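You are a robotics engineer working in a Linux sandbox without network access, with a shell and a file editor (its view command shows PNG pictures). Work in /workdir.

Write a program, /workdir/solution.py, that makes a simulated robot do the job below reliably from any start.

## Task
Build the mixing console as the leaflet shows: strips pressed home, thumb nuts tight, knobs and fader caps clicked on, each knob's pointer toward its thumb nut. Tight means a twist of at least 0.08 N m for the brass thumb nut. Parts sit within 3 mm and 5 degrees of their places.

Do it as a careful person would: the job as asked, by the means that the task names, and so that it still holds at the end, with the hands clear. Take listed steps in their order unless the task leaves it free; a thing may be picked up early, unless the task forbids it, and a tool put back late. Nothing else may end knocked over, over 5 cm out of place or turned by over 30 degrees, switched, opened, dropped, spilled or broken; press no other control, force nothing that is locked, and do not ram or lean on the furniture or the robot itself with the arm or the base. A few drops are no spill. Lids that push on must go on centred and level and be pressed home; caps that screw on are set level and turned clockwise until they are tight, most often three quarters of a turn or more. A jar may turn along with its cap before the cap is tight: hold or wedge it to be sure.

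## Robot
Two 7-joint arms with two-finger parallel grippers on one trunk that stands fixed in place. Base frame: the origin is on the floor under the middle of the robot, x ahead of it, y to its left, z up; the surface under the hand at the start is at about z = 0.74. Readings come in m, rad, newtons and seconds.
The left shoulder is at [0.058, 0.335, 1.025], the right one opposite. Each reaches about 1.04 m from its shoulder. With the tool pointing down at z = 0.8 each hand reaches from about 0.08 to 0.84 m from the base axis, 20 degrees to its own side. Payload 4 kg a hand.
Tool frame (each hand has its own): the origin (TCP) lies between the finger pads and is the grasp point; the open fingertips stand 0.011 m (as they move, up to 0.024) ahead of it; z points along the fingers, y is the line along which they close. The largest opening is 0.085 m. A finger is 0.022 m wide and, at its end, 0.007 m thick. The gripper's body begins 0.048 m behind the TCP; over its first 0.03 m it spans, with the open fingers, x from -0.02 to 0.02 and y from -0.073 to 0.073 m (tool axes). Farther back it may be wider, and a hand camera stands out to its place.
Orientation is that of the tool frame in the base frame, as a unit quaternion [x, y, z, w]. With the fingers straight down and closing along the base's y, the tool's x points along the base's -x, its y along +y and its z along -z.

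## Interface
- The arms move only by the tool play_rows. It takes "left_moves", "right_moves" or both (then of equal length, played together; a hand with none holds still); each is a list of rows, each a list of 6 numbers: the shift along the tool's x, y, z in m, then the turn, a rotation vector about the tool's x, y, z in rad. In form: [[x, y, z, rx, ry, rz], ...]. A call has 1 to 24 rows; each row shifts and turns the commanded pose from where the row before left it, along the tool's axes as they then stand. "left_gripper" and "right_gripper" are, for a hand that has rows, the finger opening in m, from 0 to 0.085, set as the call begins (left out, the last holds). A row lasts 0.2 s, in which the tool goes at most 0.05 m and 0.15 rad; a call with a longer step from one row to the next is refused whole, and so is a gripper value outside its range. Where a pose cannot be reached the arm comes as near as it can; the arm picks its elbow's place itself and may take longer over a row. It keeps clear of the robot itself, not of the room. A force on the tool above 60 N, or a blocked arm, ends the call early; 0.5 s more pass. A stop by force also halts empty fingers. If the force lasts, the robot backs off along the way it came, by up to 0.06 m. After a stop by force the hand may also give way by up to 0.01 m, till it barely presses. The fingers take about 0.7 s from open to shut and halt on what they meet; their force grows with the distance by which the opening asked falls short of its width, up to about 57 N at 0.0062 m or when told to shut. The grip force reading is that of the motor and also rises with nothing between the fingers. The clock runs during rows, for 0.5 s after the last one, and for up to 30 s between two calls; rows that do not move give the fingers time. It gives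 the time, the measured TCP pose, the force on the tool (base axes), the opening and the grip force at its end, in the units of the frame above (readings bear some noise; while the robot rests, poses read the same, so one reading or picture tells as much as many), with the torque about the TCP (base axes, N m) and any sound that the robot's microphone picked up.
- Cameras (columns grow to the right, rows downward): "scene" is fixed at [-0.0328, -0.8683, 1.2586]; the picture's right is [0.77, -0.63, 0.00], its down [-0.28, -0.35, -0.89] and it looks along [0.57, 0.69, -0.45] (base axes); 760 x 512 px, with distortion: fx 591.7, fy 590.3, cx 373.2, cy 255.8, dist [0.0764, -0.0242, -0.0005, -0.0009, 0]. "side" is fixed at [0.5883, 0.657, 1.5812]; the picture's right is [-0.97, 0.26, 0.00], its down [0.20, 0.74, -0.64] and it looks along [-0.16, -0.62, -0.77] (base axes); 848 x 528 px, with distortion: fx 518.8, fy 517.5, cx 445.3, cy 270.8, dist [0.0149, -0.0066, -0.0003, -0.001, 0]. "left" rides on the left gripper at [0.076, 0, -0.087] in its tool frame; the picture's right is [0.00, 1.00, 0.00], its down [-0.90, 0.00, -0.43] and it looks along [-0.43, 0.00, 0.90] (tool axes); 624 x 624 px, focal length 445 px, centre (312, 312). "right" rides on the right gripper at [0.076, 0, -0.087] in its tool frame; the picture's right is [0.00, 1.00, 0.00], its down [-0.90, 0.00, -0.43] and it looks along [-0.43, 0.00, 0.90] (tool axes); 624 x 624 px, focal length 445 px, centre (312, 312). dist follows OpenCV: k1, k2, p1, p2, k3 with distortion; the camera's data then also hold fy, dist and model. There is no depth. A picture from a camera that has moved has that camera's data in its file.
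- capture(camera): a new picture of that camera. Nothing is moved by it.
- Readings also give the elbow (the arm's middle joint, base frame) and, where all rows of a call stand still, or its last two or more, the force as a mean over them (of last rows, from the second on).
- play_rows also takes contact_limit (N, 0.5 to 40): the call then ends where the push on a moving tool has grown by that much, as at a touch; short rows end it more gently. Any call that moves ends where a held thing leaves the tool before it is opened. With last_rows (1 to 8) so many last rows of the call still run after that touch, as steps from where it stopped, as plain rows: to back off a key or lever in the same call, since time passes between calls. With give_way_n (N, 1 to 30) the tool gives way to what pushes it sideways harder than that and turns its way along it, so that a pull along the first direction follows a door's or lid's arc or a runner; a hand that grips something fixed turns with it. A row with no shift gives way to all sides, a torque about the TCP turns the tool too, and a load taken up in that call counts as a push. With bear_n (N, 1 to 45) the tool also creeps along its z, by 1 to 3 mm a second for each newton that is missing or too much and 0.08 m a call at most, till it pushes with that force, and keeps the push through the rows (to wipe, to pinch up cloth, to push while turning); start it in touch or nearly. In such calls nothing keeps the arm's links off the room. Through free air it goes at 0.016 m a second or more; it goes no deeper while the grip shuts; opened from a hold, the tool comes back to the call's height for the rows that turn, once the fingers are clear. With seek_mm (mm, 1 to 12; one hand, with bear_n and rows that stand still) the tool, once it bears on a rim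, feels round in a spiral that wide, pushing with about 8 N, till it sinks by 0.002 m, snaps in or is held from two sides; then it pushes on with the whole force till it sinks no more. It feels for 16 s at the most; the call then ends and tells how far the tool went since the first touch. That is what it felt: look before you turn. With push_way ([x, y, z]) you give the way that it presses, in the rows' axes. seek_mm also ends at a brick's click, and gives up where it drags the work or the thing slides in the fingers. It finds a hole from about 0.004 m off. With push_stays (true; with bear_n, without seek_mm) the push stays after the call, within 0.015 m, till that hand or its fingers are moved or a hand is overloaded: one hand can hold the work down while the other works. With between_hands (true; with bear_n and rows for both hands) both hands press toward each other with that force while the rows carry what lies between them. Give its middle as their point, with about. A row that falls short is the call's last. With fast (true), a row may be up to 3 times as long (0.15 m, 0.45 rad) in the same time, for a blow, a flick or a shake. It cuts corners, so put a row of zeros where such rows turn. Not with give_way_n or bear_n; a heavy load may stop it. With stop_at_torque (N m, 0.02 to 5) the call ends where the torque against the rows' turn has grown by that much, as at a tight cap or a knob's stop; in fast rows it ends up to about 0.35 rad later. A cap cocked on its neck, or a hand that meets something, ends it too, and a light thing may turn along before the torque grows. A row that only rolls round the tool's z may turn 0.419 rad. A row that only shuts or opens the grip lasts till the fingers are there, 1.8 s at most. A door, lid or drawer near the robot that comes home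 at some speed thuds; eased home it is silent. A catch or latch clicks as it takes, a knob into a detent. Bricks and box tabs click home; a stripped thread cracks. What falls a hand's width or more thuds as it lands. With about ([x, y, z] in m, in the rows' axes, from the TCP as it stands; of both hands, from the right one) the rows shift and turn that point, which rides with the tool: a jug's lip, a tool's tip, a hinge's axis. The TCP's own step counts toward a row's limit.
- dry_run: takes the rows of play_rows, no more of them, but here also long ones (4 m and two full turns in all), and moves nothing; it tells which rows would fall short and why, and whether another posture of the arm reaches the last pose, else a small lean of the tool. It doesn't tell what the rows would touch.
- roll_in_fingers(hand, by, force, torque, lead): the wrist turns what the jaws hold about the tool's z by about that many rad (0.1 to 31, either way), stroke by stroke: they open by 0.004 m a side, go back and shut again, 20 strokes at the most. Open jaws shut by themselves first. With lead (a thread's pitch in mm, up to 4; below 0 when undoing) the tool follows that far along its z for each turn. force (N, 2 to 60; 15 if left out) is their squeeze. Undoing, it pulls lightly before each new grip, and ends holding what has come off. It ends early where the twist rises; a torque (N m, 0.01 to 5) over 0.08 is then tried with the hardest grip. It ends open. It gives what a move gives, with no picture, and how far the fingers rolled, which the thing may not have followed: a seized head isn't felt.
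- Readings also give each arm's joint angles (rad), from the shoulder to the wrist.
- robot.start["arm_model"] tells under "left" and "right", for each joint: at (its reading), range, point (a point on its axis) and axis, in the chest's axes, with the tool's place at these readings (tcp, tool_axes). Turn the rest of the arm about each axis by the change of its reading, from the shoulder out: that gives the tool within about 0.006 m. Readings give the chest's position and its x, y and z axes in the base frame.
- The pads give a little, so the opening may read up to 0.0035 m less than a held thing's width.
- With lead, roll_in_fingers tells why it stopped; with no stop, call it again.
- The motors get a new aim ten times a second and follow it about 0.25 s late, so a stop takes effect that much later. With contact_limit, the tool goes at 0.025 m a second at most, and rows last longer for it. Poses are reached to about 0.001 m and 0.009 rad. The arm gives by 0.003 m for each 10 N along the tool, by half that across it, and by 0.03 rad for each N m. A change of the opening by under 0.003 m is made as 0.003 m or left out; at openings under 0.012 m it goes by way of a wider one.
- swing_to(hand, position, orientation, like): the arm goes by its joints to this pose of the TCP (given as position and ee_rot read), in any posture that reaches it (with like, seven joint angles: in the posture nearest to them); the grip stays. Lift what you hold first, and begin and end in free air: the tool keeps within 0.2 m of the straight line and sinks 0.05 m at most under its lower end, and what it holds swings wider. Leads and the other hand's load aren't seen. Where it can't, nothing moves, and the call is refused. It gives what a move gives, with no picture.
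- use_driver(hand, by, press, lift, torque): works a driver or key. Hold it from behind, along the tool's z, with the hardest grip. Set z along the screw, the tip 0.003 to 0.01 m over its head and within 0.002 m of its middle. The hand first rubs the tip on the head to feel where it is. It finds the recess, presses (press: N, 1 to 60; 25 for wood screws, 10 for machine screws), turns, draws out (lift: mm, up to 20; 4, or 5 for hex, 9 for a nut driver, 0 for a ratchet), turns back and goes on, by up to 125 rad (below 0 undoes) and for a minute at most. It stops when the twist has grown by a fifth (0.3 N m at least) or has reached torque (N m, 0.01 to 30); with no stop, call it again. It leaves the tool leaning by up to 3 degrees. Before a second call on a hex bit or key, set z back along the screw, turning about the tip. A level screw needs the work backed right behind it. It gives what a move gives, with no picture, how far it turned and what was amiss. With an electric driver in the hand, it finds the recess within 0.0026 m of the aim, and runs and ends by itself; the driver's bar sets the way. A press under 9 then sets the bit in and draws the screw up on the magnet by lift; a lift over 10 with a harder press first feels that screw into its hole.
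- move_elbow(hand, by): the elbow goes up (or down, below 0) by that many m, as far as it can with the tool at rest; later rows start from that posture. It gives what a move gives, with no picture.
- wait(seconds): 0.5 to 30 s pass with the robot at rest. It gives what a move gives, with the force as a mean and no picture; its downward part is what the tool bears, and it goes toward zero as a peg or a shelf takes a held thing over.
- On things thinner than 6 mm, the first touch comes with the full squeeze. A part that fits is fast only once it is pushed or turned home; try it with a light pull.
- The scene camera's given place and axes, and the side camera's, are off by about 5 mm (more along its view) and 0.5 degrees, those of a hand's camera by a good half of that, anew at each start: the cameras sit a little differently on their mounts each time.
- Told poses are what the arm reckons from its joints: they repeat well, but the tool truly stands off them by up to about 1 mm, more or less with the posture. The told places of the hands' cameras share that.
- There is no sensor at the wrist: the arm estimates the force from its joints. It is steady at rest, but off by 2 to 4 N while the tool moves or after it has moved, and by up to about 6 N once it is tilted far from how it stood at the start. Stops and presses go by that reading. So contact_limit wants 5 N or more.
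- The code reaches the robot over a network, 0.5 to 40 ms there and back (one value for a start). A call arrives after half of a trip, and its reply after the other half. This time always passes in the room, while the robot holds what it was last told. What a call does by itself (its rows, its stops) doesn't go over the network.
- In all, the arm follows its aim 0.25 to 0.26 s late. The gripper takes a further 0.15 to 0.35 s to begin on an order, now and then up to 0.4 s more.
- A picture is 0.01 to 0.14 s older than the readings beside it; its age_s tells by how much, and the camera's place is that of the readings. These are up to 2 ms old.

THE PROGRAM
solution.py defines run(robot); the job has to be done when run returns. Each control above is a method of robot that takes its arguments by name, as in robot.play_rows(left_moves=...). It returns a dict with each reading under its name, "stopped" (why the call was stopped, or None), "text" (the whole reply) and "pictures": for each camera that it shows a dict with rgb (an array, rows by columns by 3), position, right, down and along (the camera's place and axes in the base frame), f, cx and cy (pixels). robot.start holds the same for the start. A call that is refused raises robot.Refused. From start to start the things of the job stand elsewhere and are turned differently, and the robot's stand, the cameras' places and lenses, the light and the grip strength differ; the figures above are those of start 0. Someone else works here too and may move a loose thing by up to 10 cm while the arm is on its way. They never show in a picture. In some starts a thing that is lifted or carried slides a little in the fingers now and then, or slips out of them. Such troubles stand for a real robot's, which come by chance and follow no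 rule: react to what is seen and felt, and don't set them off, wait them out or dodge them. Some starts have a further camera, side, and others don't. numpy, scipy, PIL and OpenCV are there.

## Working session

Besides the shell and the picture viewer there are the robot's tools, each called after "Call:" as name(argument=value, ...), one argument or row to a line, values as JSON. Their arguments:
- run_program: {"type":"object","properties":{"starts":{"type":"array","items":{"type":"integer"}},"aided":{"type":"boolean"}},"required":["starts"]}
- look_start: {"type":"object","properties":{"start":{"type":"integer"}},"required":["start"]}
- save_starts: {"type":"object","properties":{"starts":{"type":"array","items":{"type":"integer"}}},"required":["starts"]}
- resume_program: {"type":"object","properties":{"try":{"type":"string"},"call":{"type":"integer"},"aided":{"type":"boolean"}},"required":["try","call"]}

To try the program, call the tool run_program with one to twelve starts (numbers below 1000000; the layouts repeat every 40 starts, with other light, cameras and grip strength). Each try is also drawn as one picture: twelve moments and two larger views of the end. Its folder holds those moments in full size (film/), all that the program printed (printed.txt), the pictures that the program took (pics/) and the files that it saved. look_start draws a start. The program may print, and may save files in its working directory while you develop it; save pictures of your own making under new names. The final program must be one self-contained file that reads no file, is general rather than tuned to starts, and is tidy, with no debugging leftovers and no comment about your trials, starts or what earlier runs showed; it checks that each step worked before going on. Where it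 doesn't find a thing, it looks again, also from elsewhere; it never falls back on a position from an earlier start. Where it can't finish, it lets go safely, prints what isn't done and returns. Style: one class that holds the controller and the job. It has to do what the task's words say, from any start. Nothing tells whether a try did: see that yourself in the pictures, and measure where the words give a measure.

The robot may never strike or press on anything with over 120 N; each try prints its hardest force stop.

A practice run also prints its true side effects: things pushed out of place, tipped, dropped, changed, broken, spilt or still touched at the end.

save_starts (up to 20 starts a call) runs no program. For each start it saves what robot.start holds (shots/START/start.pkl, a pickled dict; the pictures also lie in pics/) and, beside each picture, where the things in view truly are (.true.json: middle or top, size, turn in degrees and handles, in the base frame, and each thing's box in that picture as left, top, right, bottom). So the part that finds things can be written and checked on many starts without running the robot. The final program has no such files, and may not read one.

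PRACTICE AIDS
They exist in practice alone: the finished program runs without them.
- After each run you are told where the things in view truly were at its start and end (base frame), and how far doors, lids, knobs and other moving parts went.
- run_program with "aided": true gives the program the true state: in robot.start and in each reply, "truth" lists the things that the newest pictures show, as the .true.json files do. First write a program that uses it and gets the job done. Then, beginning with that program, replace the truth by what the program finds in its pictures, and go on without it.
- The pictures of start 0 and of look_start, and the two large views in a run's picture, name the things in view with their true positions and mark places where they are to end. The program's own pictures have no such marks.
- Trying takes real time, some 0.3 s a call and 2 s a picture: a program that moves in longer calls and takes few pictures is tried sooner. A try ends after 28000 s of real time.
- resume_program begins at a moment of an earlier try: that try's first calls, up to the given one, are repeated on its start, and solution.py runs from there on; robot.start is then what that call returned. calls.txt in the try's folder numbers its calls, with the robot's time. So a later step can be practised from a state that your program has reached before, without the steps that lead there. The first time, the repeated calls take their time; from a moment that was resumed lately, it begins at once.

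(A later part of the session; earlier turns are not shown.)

```bash
cd /workdir; cat src/b_vision.py src/c_find.py
```

```text
# Seeing

# Typical tones (red/green, blue/green) of each kind of pixel, in light, sheen and shade.
SWATCHES = ((TABLE, 0.0, 0.0), (TABLE, 0.08, -0.14), (GREY, -0.12, 0.27), (WOOD, 0.22, 0.07),
            (RED, 0.9, 0.13), (RED, 0.52, 0.17), (YELLOW, 0.0, -0.55), (YELLOW, 0.15, -0.7),
            (GREEN, -0.6, -0.12), (GREEN, -0.42, 0.03), (BLUE, -0.5, 0.7), (BLUE, -0.36, 0.55))


def tones_of(rgb):
    logs = np.log(rgb + 10.0)
    return np.stack([logs.mean(-1), logs[..., 0] - logs[..., 1], logs[..., 2] - logs[..., 1]], -1)


def told_camera(picture):
    left, _, right = np.linalg.svd(np.array([picture["right"], picture["down"], picture["along"]]).T)
    return pose(left @ right, picture["position"])


def table_tone(pictures):
    """The table top's tone in one camera: that of most of the bright, warm pixels in its middle."""
    tones = np.vstack([tones_of(p["rgb"][150:375:3, ::3].astype(np.float32)).reshape(-1, 3) for p in pictures])
    tones = tones[(tones[:, 2] < -0.15) & (tones[:, 0] > np.median(tones[:, 0]) - 0.15)]
    return np.median(tones, axis=0)


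def make_view(picture, mount, tone, hand):
    """A picture with its camera's pose, each pixel's tone and sort, and the hand that shows in it."""
    rgb = picture["rgb"].astype(np.float32)
    smooth = tones_of(cv2.GaussianBlur(rgb, (0, 0), 0.7)) - tone
    swatches = np.array(SWATCHES)
    nearest = ((smooth[..., None, 1:] - swatches[:, 1:]) ** 2).sum(-1).argmin(-1)
    sorts = swatches[nearest, 0].astype(np.uint8)
    sorts[np.isin(sorts, (TABLE, GREY)) & (smooth[..., 0] < -0.75)] = DARK
    return SimpleNamespace(rgb=rgb, tones=smooth, sorts=sorts, frame=told_camera(picture) @ mount, hand=hand,
                           focal=picture["f"], centre=np.array([picture["cx"], picture["cy"]]) - 0.5,
                           size=np.array(rgb.shape[1::-1]))


def project(view, points):
    local = (points - view.frame[:3, 3]) @ view.frame[:3, :3]
    return local[..., :2] / np.maximum(local[..., 2:], 1e-3) * view.focal + view.centre


def rays_through(view, pixels):
    flat = (pixels - view.centre) / view.focal
    return unit(np.concatenate([flat, np.ones_like(flat[..., :1])], -1)) @ view.frame[:3, :3].T


def on_level(view, pixels, height):
    rays, eye = rays_through(view, pixels), view.frame[:3, 3]
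    return eye + rays * (height - eye[2]) / np.minimum(rays[..., 2:], -1e-3)


def inside(view, pixels, margin=0):
    return ((pixels >= margin) & (pixels <= view.size - 1 - margin)).all(-1)


def sample(image, pixels):
    pixels = pixels.astype(np.float32)
    return cv2.remap(image, pixels[..., 0], pixels[..., 1], cv2.INTER_LINEAR, borderMode=cv2.BORDER_REPLICATE)


def visible_share(view, thing, others):
    """The share of a thing that is in the picture and not behind other things or the fingers."""
    eye, points = view.frame[:3, 3], apply(thing.frame, thing.shape.surface[::3])
    length = cast(eye, unit(points - eye), [view.hand, *others])[0]
    return np.mean(inside(view, project(view, points), 2) & (length > np.linalg.norm(points - eye, axis=1) - 2 * MM))


def contour(thing, eye):
    """A thing's edge points and their directions, with the sides of its cylinders as the eye sees them."""
    form, local_eye = thing.shape, apply(inverse(thing.frame), eye)
    points, tangents = [form.edges], [form.tangents]
    for solid in form.solids[(form.solids[:, 6] > 0) & (form.solids[:, 5] > 3 * MM)]:
        toward = local_eye[:2] - solid[:2]
        spread = np.arccos(min(1.0, solid[3] / np.linalg.norm(toward)))
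        run = np.outer(np.linspace(-0.8, 0.8, 8) * solid[5], UP)
        for angle in np.arctan2(toward[1], toward[0]) + np.array([-spread, spread]):
            points.append(solid[:3] + solid[3] * np.array([np.cos(angle), np.sin(angle), 0]) + run)
            tangents.append(np.tile(UP, (len(run), 1)))
    return apply(thing.frame, np.vstack(points)), np.vstack(tangents) @ thing.frame[:3, :3].T


def find_edges(view, group, others, reach):
    """Looks across each visible edge of some things for the change of paint that belongs there."""
    eye = view.frame[:3, 3]
    points, tangents = (np.vstack(a) for a in zip(*(contour(thing, eye) for thing in group)))
    pixels = project(view, points)
    along = unit(project(view, points + 0.1 * MM * tangents) - pixels)
    keep = inside(view, pixels, reach + 3)
    points, pixels, along = points[keep], pixels[keep], along[keep]
    across = along[:, ::-1] * [1, -1]
    scene = [*group, view.hand, *others]
    probes = pixels + np.array([0.0, -1.0, 1.0, -4.0, 4.0])[:, None, None] * across
    length, paint, _ = (a.reshape(5, -1) for a in cast(eye, rays_through(view, probes.reshape(-1, 2)), scene))
    expected = (TONES[paint[2]] - TONES[paint[1]]) * [0.4, 1, 1]
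    keep = ((length[0] > np.linalg.norm(points - eye, axis=1) - 0.7 * MM) & (paint != HAND).all(0)
            & ~np.isin(paint[1:3], (WOOD, MIRROR)).any(0) & (np.linalg.norm(expected, axis=1) > 0.19))
    points, pixels, along, across, expected = (a[keep] for a in (points, pixels, along, across, expected))
    if len(points) == 0:
        return SimpleNamespace(points=points, across=across, found=pixels, good=keep[keep])
    steps = np.arange(-reach - 1, reach + 1.01, 0.5)
    line = pixels[:, None] + steps[:, None] * across[:, None]
    rgb = sum(sample(view.rgb, line + side * along[:, None]) for side in (-1, 0, 1)) / 3
    tones = tones_of(rgb) * [0.4, 1, 1]
    change = tones[:, 4:] - tones[:, :-4]
    wanted = np.einsum("nsk,nk->ns", change, unit(expected))
    agreement = np.clip(wanted / (np.linalg.norm(change, axis=2) + 0.02), 0, 1)
    sharpness = np.linalg.norm(rgb[:, 3:-1] - rgb[:, 1:-3], axis=2)
    steps, rows = steps[2:-2], np.arange(len(points))
    response = np.sqrt(np.maximum(wanted, 0) * sharpness) * agreement * np.exp(-0.5 * (steps / reach) ** 2)
    best = response.argmax(1)
    window = np.abs(steps - steps[best, None]) <= 1.5
    weight = np.maximum(sharpness - 0.5 * np.max(sharpness * window, axis=1, keepdims=True), 0) * window + 1e-9 * window
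    offset = (weight * steps).sum(1) / weight.sum(1)
    good = (wanted[rows, best] > np.maximum(0.04, 0.1 * np.linalg.norm(expected, axis=1))) & (np.abs(offset) < reach - 0.4)
    return SimpleNamespace(points=points, across=across, found=pixels + offset[:, None] * across, good=good)


def fit_edges(views, group, others, slack, reaches=(10, 5, 3), axes=np.eye(3), mount_slack=(0,) * 6):
    """Moves a group of things as one until their edges lie on those in the views.

    The slack tells how far it may be off: three shifts and three turns along the given axes.
    With mount_slack the views' common camera mount is corrected too.  The result holds the first
    thing's frame, that correction, and the number and share of the edge points that agree.
    """
    pivot = middle(group[0])
    stiffness = np.diag(1 / (np.r_[slack, mount_slack] + 1e-7) ** 2)
    state = np.zeros(12)

    def placed():
        turn = rotation(axes @ state[3:6])
        motion = pose(turn, pivot + axes @ state[:3] - turn @ pivot)
        mount = pose(rotation(state[9:]), state[6:9])
        return motion, mount, [moved(view, view.frame @ mount) for view in views]

    for reach in reaches:
        motion, mount, cameras = placed()
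        edges = [find_edges(view, [moved(t, motion @ t.frame) for t in group], others, reach) for view in cameras]
        anchors = [apply(inverse(motion), e.points[e.good]) for e in edges]
        for scale in (reach / 2, reach / 4, reach / 6, reach / 6):
            motion, mount, cameras = placed()
            rows, errors = [], []
            for view, edge, anchor in zip(cameras, edges, anchors):
                points, across, turn = apply(motion, anchor), edge.across[edge.good], view.frame[:3, :3]
                local = (points - view.frame[:3, 3]) @ turn
                pull = np.c_[across, -(across * local[:, :2]).sum(1) / local[:, 2]] * view.focal / local[:, 2:]
                push = pull @ turn.T
                rows.append(np.c_[push @ axes, np.cross(points - pivot, push) @ axes, -pull, -np.cross(local, pull)])
                errors.append(((edge.found[edge.good] - project(view, points)) * across).sum(1))
            rows, errors = np.vstack(rows), np.concatenate(errors)
            weighted = rows.T * (0.5 / (1 + (errors / scale) ** 2))
            normal = weighted @ rows + stiffness
            state += np.linalg.solve(normal, weighted @ errors - stiffness @ state)
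    motion, mount, _ = placed()
    count = int(np.sum(np.abs(errors) < 1.2))
    return SimpleNamespace(frame=motion @ group[0].frame, mount=mount, count=count, shift=state[:6],
                           share=count / max(1, sum(len(e.points) for e in edges)),
                           doubt=np.sqrt(np.diag(np.linalg.inv(normal)))[:6])


# How strongly a pixel of each sort (table, own colour, other colour, grey, wood, dark) speaks for a paint.
EVIDENCE = {GREY: (-1.5, -1, -2, 1.5, -1, 0.4), MIRROR: (-0.3, -1, -2, 1.2, -1, 0.5), STEEL: (-0.5, -1, -1, 1, -1, 0),
            WOOD: (-1, -2, -2, -1, 2, 0), DARK: (-2, -1, -1, -0.3, -0.5, 1), BLACK: (-1, -0.3, -0.3, 0.3, -0.3, 1),
            WHITE: (0, -1, -1, 0.5, -1, -1), **{colour: (-2, 5, -3, -1, -1, -0.7) for colour in COLOURS}}


@lru_cache(maxsize=None)
def evidence_table():
    table = np.zeros((HAND + 1, DARK + 1))
    for paint, (plain, own, other, *rest) in EVIDENCE.items():
        table[paint] = [plain, *(own if colour == paint else other for colour in COLOURS), *rest]
    return table


def patch(view, points, count):
    """About so many pixels, in a grid that covers the points as the view shows them."""
    pixels = project(view, points)
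    low, high = np.clip(pixels.min(0), 0, view.size - 1), np.clip(pixels.max(0), 0, view.size - 1)
    step = max(0.7, np.sqrt(np.prod(high - low) / count))
    grid = np.meshgrid(*(np.arange(a, b + 0.01, step) for a, b in zip(low, high)))
    return np.stack(grid, -1), step


def scorer(view, points, others, count=2500):
    """A function that tells how well a thing near the points explains the view, in square centimetres."""
    pixels, step = patch(view, points, count)
    eye, pixels = view.frame[:3, 3], pixels.reshape(-1, 2)
    rays, sorts = rays_through(view, pixels), view.sorts[tuple(np.round(pixels).astype(int).T[::-1])]
    free_length, behind, _ = cast(eye, rays, [view.hand, *others])
    table = evidence_table()

    def score(thing):
        length, paint, owner = cast(eye, rays, [thing])
        shown = (owner == 0) & (length < free_length) & (behind != PAPER)
        gain = table[paint[shown], sorts[shown]] - np.maximum(table[behind[shown], sorts[shown]], 0)
        return float(gain @ (length[shown] * step / view.focal * 100) ** 2)
    return score


def cube(centre, half):
    return centre + np.array(list(product((-1, 1), repeat=3))) * half


def blobs(view, colour):
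    """The patches of a colour: their outlines, areas, centres, and the middles of their thickest parts."""
    mask = cv2.morphologyEx((view.sorts == colour).astype(np.uint8), cv2.MORPH_CLOSE, np.ones((3, 3), np.uint8))
    found = []
    for outline in cv2.findContours(mask, cv2.RETR_EXTERNAL, cv2.CHAIN_APPROX_SIMPLE)[0]:
        moments = cv2.moments(cv2.convexHull(outline))
        if cv2.contourArea(outline) < 25:
            continue
        left, top, width, height = cv2.boundingRect(outline)
        depth = cv2.distanceTransform(np.pad(mask[top:top + height, left:left + width], 1), cv2.DIST_L2, 3)
        found.append(SimpleNamespace(
            view=view, colour=colour, outline=outline[:, 0].astype(float), area=moments["m00"], thickness=2 * depth.max(),
            centre=np.array([moments["m10"], moments["m01"]]) / moments["m00"],
            core=np.argwhere(depth >= 0.75 * depth.max()).mean(0)[::-1] + [left - 1, top - 1]))
    return found


def scale_at(view, point):
    """The size in m of a pixel at a point."""
    return (point - view.frame[:3, 3]) @ view.frame[:3, 2] / view.focal


def find_console(views):
    """The console, from any two of its coloured bay labels that lie the right way apart."""
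    guesses = []
    for view in views:
        labels = [(colour, on_level(view, blob.centre, TABLE_Z + 50.5 * MM), blob.area)
                  for colour in COLOURS for blob in blobs(view, colour)]
        labels = [(colour, place) for colour, place, area in labels if 250e-6 < area * scale_at(view, place) ** 2 < 800e-6]
        for (first, a), (second, b) in combinations(labels, 2):
            if first != second and abs(np.linalg.norm(b - a) - (BAY_X[second] - BAY_X[first]) * MM) < 5 * MM:
                axes = yawed(np.arctan2(b[1] - a[1], b[0] - a[0]))
                label = np.array([(BAY_X[first] + BAY_X[second]) / 2, -91.7, 50.5]) * MM
                guess = make_thing("console", None, pose(axes, (a + b) / 2 - axes @ label))
                guesses.append((scorer(view, apply(guess.frame, guess.shape.corners), [])(guess), guess))
    score, console = max(guesses, key=lambda guess: guess[0], default=(0, None))
    return console if score > 100 else None


def find_leaflet(views, others):
    """The leaflet, from the line along which its white board stands on the table."""
    cell, half = 4 * MM, 170
    plan = np.stack([*np.meshgrid(*[np.arange(-half, half + 1) * cell] * 2), np.full((2 * half + 1,) * 2, TABLE_Z)], -1)
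    plan[..., 0] += 0.7
    total, seen = np.zeros(plan.shape[:2], np.float32), np.zeros(plan.shape[:2], np.float32)
    for view in views:
        pixels, eye = project(view, plan), view.frame[:3, 3]
        shown = inside(view, pixels)
        shown[shown] = cast(eye, unit(plan[shown] - eye), [view.hand, *others])[2] < 0
        white = (view.sorts == GREY) & (view.tones[..., 0] > -0.45)
        total += shown * sample(white.astype(np.float32) - (view.sorts == TABLE), pixels)
        seen += shown
    whiteness, best = total / np.maximum(seen, 1), (1.1, None)
    x, y = np.meshgrid(*[np.arange(-65, 66) * cell] * 2)
    for yaw in np.radians(np.arange(-180, 0.1, 1.5)):
        across, back = np.abs(x * np.cos(yaw) + y * np.sin(yaw)), y * np.cos(yaw) - x * np.sin(yaw)
        board = (across < LEAFLET_WIDTH / 2) & (np.abs(back - 0.008) < 0.008)
        front = (across < LEAFLET_WIDTH / 2) & (np.abs(back + 0.008) < 0.008)
        beside = (np.abs(across - LEAFLET_WIDTH / 2 - 0.02) < 0.02) & (np.abs(back - 0.008) < 0.008)
        pattern = (board / board.sum() - 0.4 * front / front.sum() - 0.6 * beside / beside.sum()).astype(np.float32)
        _, score, _, (column, row) = cv2.minMaxLoc(cv2.filter2D(whiteness, -1, pattern, borderType=cv2.BORDER_CONSTANT))
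        if score > best[0]:
            best = score, make_thing("leaflet", None, pose(yawed(yaw) @ rotation([-LEAFLET_LEAN, 0, 0]), plan[row, column]))
    return best[1]


def strip_at(colour, lie, yaw, pixel, view):
    """A strip that stands or lies on the table with its tab at a pixel."""
    strip = resting("strip", colour, yawed(yaw) @ rotation([0, lie, 0]), np.zeros(2))
    tab = apply(strip.frame, np.array([0, TAB_Y, 56]) * MM)
    return moved(strip, shifted(strip.frame, on_level(view, pixel, tab[2]) - tab))


def climb(thing, score, step, turn):
    """Slides and turns a thing on its level for as long as its score rises."""
    best = score(thing)
    for share in (1, 1, 0.5, 0.5, 0.25):
        for x, y, yaw in np.kron(np.diag([step, step, turn])[:3 if turn else 2], [[share], [-share]]):
            pivot = middle(thing)
            shift = pivot - yawed(yaw) @ pivot + [x, y, 0]
            other = moved(thing, pose(yawed(yaw), shift) @ thing.frame)
            value = score(other)
            if value > best:
                best, thing = value, other
    return thing


def find_strip(views, colour, others):
    """A loose strip, from the patches of its colour that may be its tab."""
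    guesses = []
    for view in views:
        eye = view.frame[:3, 3]
        for blob in blobs(view, colour):
            place = on_level(view, blob.core, TABLE_Z + 35 * MM)
            size = scale_at(view, place)
            near = view.sorts[tuple(np.round(patch(view, cube(place, 0.025), 400)[0]).astype(int).T[::-1])]
            length, paint, _ = cast(eye, unit(place - eye)[None], [view.hand, *others])
            if (not 4 * MM < blob.thickness * size < 30 * MM or np.isin(near, (GREY, DARK)).mean() < 0.1
                    or length[0] < np.linalg.norm(place - eye) or paint[0] == PAPER):
                continue
            score = scorer(view, cube(place, [0.125, 0.125, 0.035]), others, 3000)
            for lie in (0, -STRIP_LIE, STRIP_LIE):
                strips = [strip_at(colour, lie, yaw, blob.core, view) for yaw in np.radians(np.arange(0, 360, 12))]
                guesses.append(max(((score(strip), strip, score) for strip in strips), key=lambda guess: guess[0]))
    best = (25, None)
    for _, strip, score in sorted(guesses, key=lambda guess: -guess[0])[:5]:
        strip = climb(strip, score, 4 * MM, 0.05)
        scores = [scorer(view, cube(middle(strip), [0.1, 0.1, 0.035]), others)(strip) for view in views]
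        best = max(best, (sum(scores), strip), key=lambda guess: guess[0])
    return best[1]


def mismatch_meter(view, centre, others, half=0.015):
    """A function that tells how badly a small part at about this centre matches the view, from 0 up."""
    pixels, step = patch(view, cube(centre, [half, half, 0.012]), 1700 * half / 0.015)
    eye, rays = view.frame[:3, 3], rays_through(view, pixels.reshape(-1, 2))
    free_length, behind, _ = cast(eye, rays, [view.hand, *others])
    tones = sample(view.tones, pixels).reshape(-1, 3) * [0.3, 1, 1]
    usable = free_length > np.linalg.norm(centre - eye)
    grounds = [behind == paint for paint in np.unique(behind[usable])]
    seen = tones[usable]

    def mismatch(part):
        length, paint, owner = cast(eye, rays, [part])
        mark = np.isin(paint, (WHITE, BLACK))
        height = (eye + rays * length[:, None] - middle(part)) @ part.frame[:3, 2]
        face = np.abs(height) > part.shape.half[2] - 0.8 * MM
        regions = [(owner == 0) & ~mark & ~face, (owner == 0) & ~mark & face, mark, *((owner < 0) & g for g in grounds)]
        regions = np.stack(regions, -1).reshape(*pixels.shape[:2], -1).astype(np.float32)
        regions = cv2.GaussianBlur(regions, (0, 0), max(0.4, 1.1 / step)).reshape(len(rays), -1)[usable]
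        fills = np.linalg.solve(regions.T @ regions + 1e-3 * np.eye(regions.shape[1]), regions.T @ seen)
        if (fills[2] - fills[1]) @ mark_contrast(part) < 0:
            fills[2] = fills[1]
        body = regions[:, :2].sum(0) @ fills[:2] / max(regions[:, :2].sum(), 1e-6)
        off_colour = np.abs(body - TONES[part.colour or BRASS])[1:] @ ([0.6, 0.1] if part.colour in (None, YELLOW) else [0.1, 0.1])
        return float(np.sum((regions @ fills - seen) ** 2) / max(np.sum((seen - seen.mean(0)) ** 2), 1e-6) + off_colour)
    return mismatch


def mark_contrast(part):
    return unit(TONES[BLACK if part.colour in (None, YELLOW) else WHITE] - TONES[part.colour or BRASS])


def aim_pointer(view, knob):
    """The knob, turned about its axis to where the view shows its pointer."""
    form, turns = PARTS[knob.kind], np.radians(np.arange(0, 360, 3))
    line = np.array([[side, form.width * share, form.height + 0.3] for side in (0, -2.2, 2.2)
                     for share in np.linspace(0.15, 0.38, 7)]) * MM
    points = np.array([apply(knob.frame @ pose(yawed(turn)), line) for turn in turns])
    marked = (sample(view.tones, project(view, points)) @ mark_contrast(knob)).reshape(len(turns), 3, -1)
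    ridge = np.mean(marked[:, 0] - 0.5 * marked[:, 1:].mean(1) - 0.5 * marked[:, 1:].max(1), axis=1)
    return moved(knob, knob.frame @ pose(yawed(turns[ridge.argmax()])))


def part_guesses(view, colour, pixel, others):
    """For each kind of small part: how badly it matches the view round a pixel at best, and in which pose."""
    guesses = {}
    mismatch = mismatch_meter(view, on_level(view, pixel, TABLE_Z + 9 * MM), others)
    for kind in PARTS:
        if kind == "nut" and colour != YELLOW:
            continue
        yaws = np.radians(range(0, 180, 15) if kind == "cap" else [0])
        place = on_level(view, pixel, TABLE_Z + PARTS[kind].height * MM / 2)
        parts = [resting(kind, None if kind == "nut" else colour, yawed(yaw), place) for yaw in yaws]
        part = climb(min(parts, key=mismatch), lambda other: -mismatch(other), 0.8 * MM, 0.1 if kind == "cap" else 0)
        part = aim_pointer(view, part) if "knob" in kind else part
        guesses[kind] = mismatch(part), part
    return guesses


def part_blobs(view, others):
    """The patches of colour that may be whole small parts on the table."""
    found, eye = [], view.frame[:3, 3]
    for colour in COLOURS:
        for blob in blobs(view, colour):
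            blob.place = on_level(view, blob.centre, TABLE_Z + 9 * MM)
            size = scale_at(view, blob.place)
            if (140e-6 < blob.area * size ** 2 < 1000e-6 and np.ptp(blob.outline, axis=0).max() * size < 45 * MM
                    and inside(view, blob.outline, 2).all()
                    and np.mean(cast(eye, rays_through(view, blob.outline), [view.hand, *others])[0]
                                < np.linalg.norm(blob.place - eye)) < 0.15):
                found.append(blob)
    return found


def range_doubt(view, place):
    return 0.5 * np.linalg.norm(place - view.frame[:3, 3])


def identify(view, colour, pixel, others):
    """The small part that a view shows at a pixel, with the doubt that is left; None if there is none."""
    mismatch, part = min(part_guesses(view, colour, pixel, others).values(), key=lambda guess: guess[0])
    part.doubt = mismatch + range_doubt(view, middle(part))
    return part if mismatch < 0.45 else None


def is_gone(view, part, things):
    """Whether a view shows that a loose part is no longer where the map has it."""
    others = [thing for thing in things if thing is not part]
    if not inside(view, project(view, middle(part))) or visible_share(view, part, others) < 0.75:
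        return False
    if part.kind == "strip":
        return scorer(view, apply(part.frame, part.shape.corners), others)(part) < 0
    pixels = np.clip(project(view, apply(part.frame, part.shape.surface)), 0, view.size - 1)
    return np.mean(view.sorts[tuple(np.round(pixels).astype(int).T[::-1])] == (part.colour or YELLOW)) < 0.08


def examine_part(view, part, others):
    """A small part near its place in the map, measured in a close view; None if there is none."""
    colour, place = part.colour or YELLOW, middle(part)
    pixels = [blob.centre for blob in part_blobs(view, others)
              if blob.colour == colour and np.linalg.norm(blob.place - place) < 0.015]
    found = [identify(view, colour, pixel, others) for pixel in pixels + [project(view, place)] * (part.kind == "nut")]
    seen = min(filter(None, found), key=lambda guess: guess.doubt, default=None)
    if seen is None:
        return None
    turn = np.arctan2(*(seen.frame[:3, :2].T @ part.frame[:3, 0])[::-1])
    turn = {"nut": turn, "cap": np.pi * (abs(turn) > np.pi / 2)}.get(seen.kind, 0)
    seen = moved(seen, seen.frame @ pose(yawed(turn)))
    slack = [0.002, 0.002, 0, 0, 0, 0.1 * (seen.kind != "nut")]
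    return moved(seen, fit_edges([view], [seen], others, slack, (5, 3)).frame)


def pose_in_hand(view, part, others):
    """The frame of a held part, which may have shifted or turned a little between the fingers."""
    axes = view.hand.frame[:3, :3]
    if part.kind == "strip":
        return fit_edges([view], [part], others, [0.002, 0.001, 0.001, 0.01, 0.03, 0.01], (12, 6, 3), axes).frame
    turn = {"nut": 0, "cap": 0.01}.get(part.kind, 0.08)
    return fit_edges([view], [part], others, [0.002, 0.0005, 0, 0, 0, turn], (10, 5, 3), axes).frame
```

```bash
cd /workdir; cat src/d_plan.py
```

```text
# Planning

SHOULDERS = {"left": np.array([0.058, 0.335, 1.025]), "right": np.array([0.058, -0.335, 1.025])}
UPPER_ARM, FOREARM, HAND_LENGTH, FULL_STRETCH = 0.421, 0.314, 0.3095, 0.726
DOWN = np.diag([-1.0, 1.0, -1.0])
CAMERA = np.array([0.076, 0.0, -0.087])
HOVER, TRAVEL_Z = 0.07, TABLE_Z + 0.095
# How high over its seat a part is stopped when it misses its bay, stud, shaft or lever.
ENTRY = {"strip": 39.5 * MM, "nut": 10.7 * MM, "large knob": 10.4 * MM, "small knob": 10.4 * MM, "cap": 8.7 * MM}


def backed(frames, distance):
    """Tool poses drawn back along the fingers."""
    return frames @ pose(origin=(0, 0, -distance))


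def posture(hand, frames):
    """The arm with its elbow up: where the wrist is, and how far it bends, twists and rolls."""
    x, y, z = np.moveaxis(frames[..., :3, :3], -1, 0)
    wrist = frames[..., :3, 3] - HAND_LENGTH * z
    stretch, out = np.linalg.norm(wrist - SHOULDERS[hand], axis=-1), unit(wrist - SHOULDERS[hand])
    side = unit(np.cross(UP, out))
    dip = np.arccos(np.clip((stretch ** 2 + FOREARM ** 2 - UPPER_ARM ** 2) / (2 * stretch * FOREARM), -1, 1))[..., None]
    forearm = out * np.cos(dip) - np.cross(out, side) * np.sin(dip)
    hinge = unit(np.cross(forearm, z))
    return SimpleNamespace(wrist=wrist, stretch=stretch, bend=np.arccos(np.clip((forearm * z).sum(-1), -1, 1)),
                           twist=np.arccos(np.clip((hinge * side).sum(-1), -1, 1)),
                           roll=np.arctan2(-(hinge * x).sum(-1), -(hinge * y).sum(-1)))


def strain(hand, frames):
    """How awkward tool poses are for an arm: near 0 when easy, infinite when out of its range."""
    arm = posture(hand, frames)
    able = ((arm.stretch < FULL_STRETCH) & (arm.stretch > 0.29) & (arm.wrist[..., 0] > 0.24) & (arm.bend > 0.3)
            & (arm.bend < 1.93) & (arm.twist < 1.7) & (np.abs(arm.roll) < 2.8))
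    return np.where(able, ((arm.stretch - 0.51) / 0.21) ** 8 + (arm.roll / 2.8) ** 8 + 0.4 * arm.twist ** 2, np.inf)


def working_strain(hand, frames, height=HOVER):
    """The strain of coming to tool poses along the fingers, with the fingers level and pointing downward."""
    sensible = (np.abs(frames[..., 2, 1]) < 0.12) & (frames[..., 2, 2] < -0.3)
    worst = np.maximum(strain(hand, frames), strain(hand, backed(frames, height)))
    return np.where(sensible, worst + 2 * (1 + frames[..., 2, 2]), np.inf)


def crowding(frame, opening, others):
    """How tight it is for an open hand to come to a pose along its fingers; infinite if it would touch."""
    points = np.vstack([apply(backed(frame, back), shape("hand", opening).surface) for back in (0, 0.025, HOVER)])
    room = distance_to(points, others, 0.012)
    return np.inf if min(room, points[:, 2].min() - TABLE_Z + MM) < 2 * MM else 3 * (1 - room / 0.012) ** 2


def blindness(frame, part, others):
    """The share of a part that other things hide from the camera of a hand that hovers over this pose."""
    eye, points = apply(backed(frame, HOVER), CAMERA), apply(part.frame, part.shape.corners * 0.7 + part.shape.centre * 0.3)
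    return np.mean(cast(eye, unit(points - eye), others)[0] < np.linalg.norm(points - eye, axis=1) - 2 * MM)


@lru_cache(maxsize=None)
def grasps(kind):
    """The ways to hold a kind of part: the tool's pose in its frame, and whether it can be fitted so."""
    found = []

    def add(closing, tilt, tips, width, play, final):
        """Fingers that lean by the tilt about their closing line, with their tips' place sideways and up."""
        closing = np.array([np.cos(closing), np.sin(closing), 0])
        along, toward = rotation(closing * tilt) @ -UP, np.cross(UP, closing) * np.sign(tilt)
        tip = (toward * tips[0] + [0, TAB_Y if kind == "strip" else 0, tips[1]]) * MM
        for y in (closing, -closing):
            frame = pose(np.c_[np.cross(y, along), y, along], tip - along * tip_reach(width * MM))
            found.append(SimpleNamespace(frame=frame, width=width * MM, opening=round((width + play) * MM, 3), final=final))

    if kind == "strip":
        for tilt in np.radians([0, -25, 25, -45, 45]):
            add(0, tilt, (6 * abs(np.sin(tilt)), 47 + 11 * abs(np.sin(tilt))), 6.7, 14, tilt == 0)
        for tilt in np.radians([-45, 45, -60, 60, -72, 72, -84, 84]):
            add(np.pi / 2, tilt, (5.5 * abs(np.sin(tilt)), 46 + 11 * abs(np.sin(tilt))), 24, 9, False)
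        return found
    form = PARTS[kind]
    for closing in (0, 90) if kind == "cap" else range(0, 180, 15):
        width = 24 if kind == "cap" and closing else form.width
        for tilt in np.radians([0, -22, 22, -45, 45]):
            tips = (9 * abs(np.sin(tilt)), 3.5 + 11 * abs(np.sin(tilt))) if tilt else (0, 5.5 if kind == "nut" else 4)
            add(np.radians(closing), tilt, tips, width, 12, tilt == 0 and (kind == "nut" or abs(closing - 90) > 55))
    return found


def fitting_options(kind, goal, others):
    """The hands and grasps with which a part can be brought into its seat, each with its cost."""
    options = []
    for grasp in grasps(kind):
        frame = goal @ grasp.frame
        costs = [(float(working_strain(hand, frame, ENTRY[kind])), hand) for hand in HANDS if grasp.final]
        if any(cost < np.inf for cost, _ in costs):
            tight = crowding(frame, round(grasp.width + 8 * MM, 3), others)
            options += [(cost + tight, hand, grasp) for cost, hand in costs if cost + tight < np.inf]
    return options


def picking_options(part, choices, others, effort, count):
    """The cheapest of some hands and grasps with which a part can be picked up where it lies."""
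    ranked = [(cost + float(working_strain(hand, part.frame @ grasp.frame)) + effort(hand, part.frame @ grasp.frame),
               hand, grasp) for cost, hand, grasp in choices]
    options = []
    for cost, hand, grasp in sorted(ranked, key=lambda option: option[0]):
        if cost == np.inf or len(options) >= count and cost > sorted(o[0] for o in options)[count - 1]:
            break
        frame = part.frame @ grasp.frame
        cost += crowding(frame, grasp.opening, others) + 4 * blindness(frame, part, others)
        if cost < np.inf:
            options.append((cost, hand, grasp))
    return sorted(options, key=lambda option: option[0])[:count]


def free_rests(part, lie, bench, others):
    """Poses in which a part may be set down on the bench, and a cost for the nearness of other things."""
    cell, corner = 5 * MM, bench.min(0) - 0.15
    free = np.zeros(tuple(((np.ptp(bench, axis=0) + 0.3) / cell).astype(int))[::-1], np.uint8)
    on_bench = cv2.fillConvexPoly(free.copy(), np.int32((bench - corner) / cell), 1)
    for other in others:
        cv2.fillConvexPoly(free, cv2.convexHull(np.int32((apply(other.frame, other.shape.corners)[:, :2] - corner) / cell)), 1)
    gaps = cv2.distanceTransform(1 - free, cv2.DIST_L2, 5) * cell * on_bench
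    places = np.argwhere(gaps[::5, ::5] > 0.025)[:, ::-1] * 5 * cell + corner
    turned = [resting(part.kind, part.colour, yawed(yaw) @ lie, np.zeros(2)).frame for yaw in np.radians(range(0, 360, 20))]
    rests = np.array(turned)[:, None].repeat(len(places), 1)
    rests[..., :2, 3] += places
    rests = rests.reshape(-1, 4, 4)
    spine = part.shape.centre + np.outer(np.linspace(-1, 1, 7), [0, part.shape.half[1], 0])
    cells = np.int32(((rests[:, None, :2, :3] @ spine[..., None])[..., 0] + rests[:, None, :2, 3] - corner) / cell)
    gap = gaps[cells[..., 1], cells[..., 0]].min(1) - part.shape.half[0]
    return rests[gap > 0.015], 2 * np.maximum(1 - gap[gap > 0.015] / 0.06, 0)


def plan_rest(part, picks, onward, lie, bench, others):
    """The best pick and place on the bench for a part, so that it can be taken on from there."""
    rests, costs = free_rests(part, lie, bench, others)
    if not picks or not onward or len(rests) == 0:
        return None
    onward_costs = np.array([cost + working_strain(hand, rests @ grasp.frame) for cost, hand, grasp in onward])
    costs = costs + onward_costs.min(0) + 2 * np.linalg.norm(rests[:, :2, 3] - part.frame[:2, 3], axis=1)
    totals = np.array([costs + cost + working_strain(hand, rests @ grasp.frame) + 0.15 * np.abs(
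        posture(hand, rests @ grasp.frame).roll - posture(hand, part.frame @ grasp.frame).roll) for cost, hand, grasp in picks])
    for pick, rest in zip(*np.unravel_index(np.argsort(totals, axis=None)[:1200:3], totals.shape)):
        (_, hand, grasp), (_, _, regrasp) = picks[pick], onward[onward_costs[:, rest].argmin()]
        if totals[pick, rest] < np.inf and all(crowding(rests[rest] @ g.frame, g.opening, others) < 1 for g in (grasp, regrasp)):
            return SimpleNamespace(hand=hand, grasp=grasp, rest=rests[rest])
    return None


def plan_part(part, goal, fixed, loose, bench, effort):
    """How to take a part: straight to its seat, or first to a better place or posture on the bench."""
    others = fixed + [other for other in loose if other is not part]
    fittings = fitting_options(part.kind, goal, fixed)
    choices = [(cost + 0.1 * abs(posture(hand, goal @ grasp.frame).roll - posture(hand, part.frame @ grasp.frame).roll),
                hand, grasp) for cost, hand, grasp in fittings if part.frame[2, 2] > 0.98]
    for _, hand, grasp in picking_options(part, choices, others, effort, 1):
        return SimpleNamespace(hand=hand, grasp=grasp, rest=None)
    choices = [(0, hand, grasp) for grasp in grasps(part.kind) for hand in HANDS]
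    picks = picking_options(part, choices, others, effort, 8)
    return plan_rest(part, picks, sorted(fittings, key=lambda option: option[0])[:8], np.eye(3), bench, others)


def tool_frame(numbers):
    """A tool pose from its place, its lean from upright about x and y, and its spin."""
    return pose(rotation([*numbers[3:5], 0]) @ yawed(numbers[5]) @ DOWN, numbers[:3])


def tool_numbers(frame):
    lean = unit(np.cross(-UP, frame[:3, 2])) * np.arccos(np.clip(-frame[2, 2], -1, 1))
    upright = rotation(-lean) @ frame[:3, :3] @ DOWN
    return np.r_[frame[:3, 3], lean[:2], np.arctan2(upright[1, 0], upright[0, 0])]


def aloft(hand, frame, load):
    """The nearest tool pose that is in reach and carries the load's points at the travelling height."""
    frame = shifted(frame, UP * max(0, TRAVEL_Z - apply(frame, load)[:, 2].min()))
    span = posture(hand, frame).wrist - SHOULDERS[hand]
    flat = np.linalg.norm(span[:2])
    allowed = np.clip(flat, *np.sqrt(np.maximum(np.array([0.28, FULL_STRETCH + 2 * MM]) ** 2 - span[2] ** 2, 0)))
    return shifted(frame, np.r_[span[:2] * (allowed / flat - 1), 0])


def plan_route(hand, start, goal, roll, load, tall):
    """Tool poses that lead up, across and down, within the wrist's roll and clear of tall things."""
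    first, last = tool_numbers(aloft(hand, start, load)), tool_numbers(aloft(hand, goal, load))
    spin, best = wrapped(last[5] - first[5]), (1.0, None)
    for detour, turn in product(([0, 0, 0], [-0.1, 0, 0], [-0.2, 0, 0.05], [-0.1, 0, 0.2]), (spin, spin - np.sign(spin) * 2 * np.pi)):
        last[5], aside = first[5] + turn, np.r_[detour, 0, 0, 0]
        keys, frames = [first, first + aside, last + aside, last], [tool_frame(first)]
        for a, b in zip(keys, keys[1:]):
            count = int(np.ceil(max(np.linalg.norm((b - a)[:3]) / 0.044, np.linalg.norm((b - a)[3:]) / 0.135)))
            frames += [aloft(hand, tool_frame(a + (b - a) * (i + 1) / count), load) for i in range(count)]
        arm = posture(hand, np.array([start, *frames]))
        rolls = np.unwrap(arm.roll) - arm.roll[0] + roll
        room = distance_to(np.vstack([apply(frame, load) for frame in frames]), tall, 0.015)
        fault = (max(0, np.abs(rolls).max() - 3) + max(0, arm.bend.max() - 2) + max(0, 0.15 - arm.bend.min())
                 + 10 * max(0, 0.2 - arm.wrist[:, 0].min()) + 70 * (0.015 - room))
        best = min(best, (fault, frames + [goal]), key=lambda route: route[0])
        if fault < 1e-6:
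            break
    return best[1]


def vantage(hand, point, distance, roll, others):
    """A tool pose that points at a place with this wrist roll, and leans no more than it has to."""
    out = unit((point - SHOULDERS[hand]) * [1, 1, 0])
    for lean in np.arange(0, 0.95, 0.1):
        axes = rotation(np.cross(out, UP) * lean) @ yawed(np.arctan2(out[1], out[0]) + np.pi - roll) @ DOWN
        frame = backed(pose(axes, point), distance)
        if strain(hand, frame) < 1 and distance_to(apply(frame, shape("hand", 0.085).surface), others) >= 0.03:
            return frame
    return None


def worst_stretch(console_frames):
    """For poses of the console: how far the nearer arm has to stretch for the farthest seat."""
    tools = np.array([backed(seat_of(kind, bay) @ grasps(kind)[0].frame, ENTRY[kind]) for kind in STEPS for bay in COLOURS])
    return np.min([posture(hand, console_frames[..., None, :, :] @ tools).stretch for hand in HANDS], axis=0).max(-1)


def plan_console(console, home, others):
    """A pose for the console, close to its home, in which the arms reach all its seats."""
    shifts = [(x, y, 0) for x, y in product(np.arange(-0.045, 0.046, 0.005), repeat=2) if np.hypot(x, y) <= 0.0451]
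    motions = list(product(shifts, np.radians(np.arange(-18, 19, 3))))
    frames = np.array([pose(yawed(turn) @ home[:3, :3], home[:3, 3] + shift) for shift, turn in motions])
    costs = 400 * np.maximum(worst_stretch(frames) - 0.708, 0) + [10 * np.hypot(*s[:2]) + 8 * abs(t) for s, t in motions]
    points = np.vstack([apply(other.frame, other.shape.surface[::2]) for other in others])
    best = np.argsort(costs)[:150]
    crowded = [200 * (0.012 - distance_to(points, [moved(console, frames[index])], 0.012)) for index in best]
    return frames[best[np.argmin(costs[best] + crowded)]]
```

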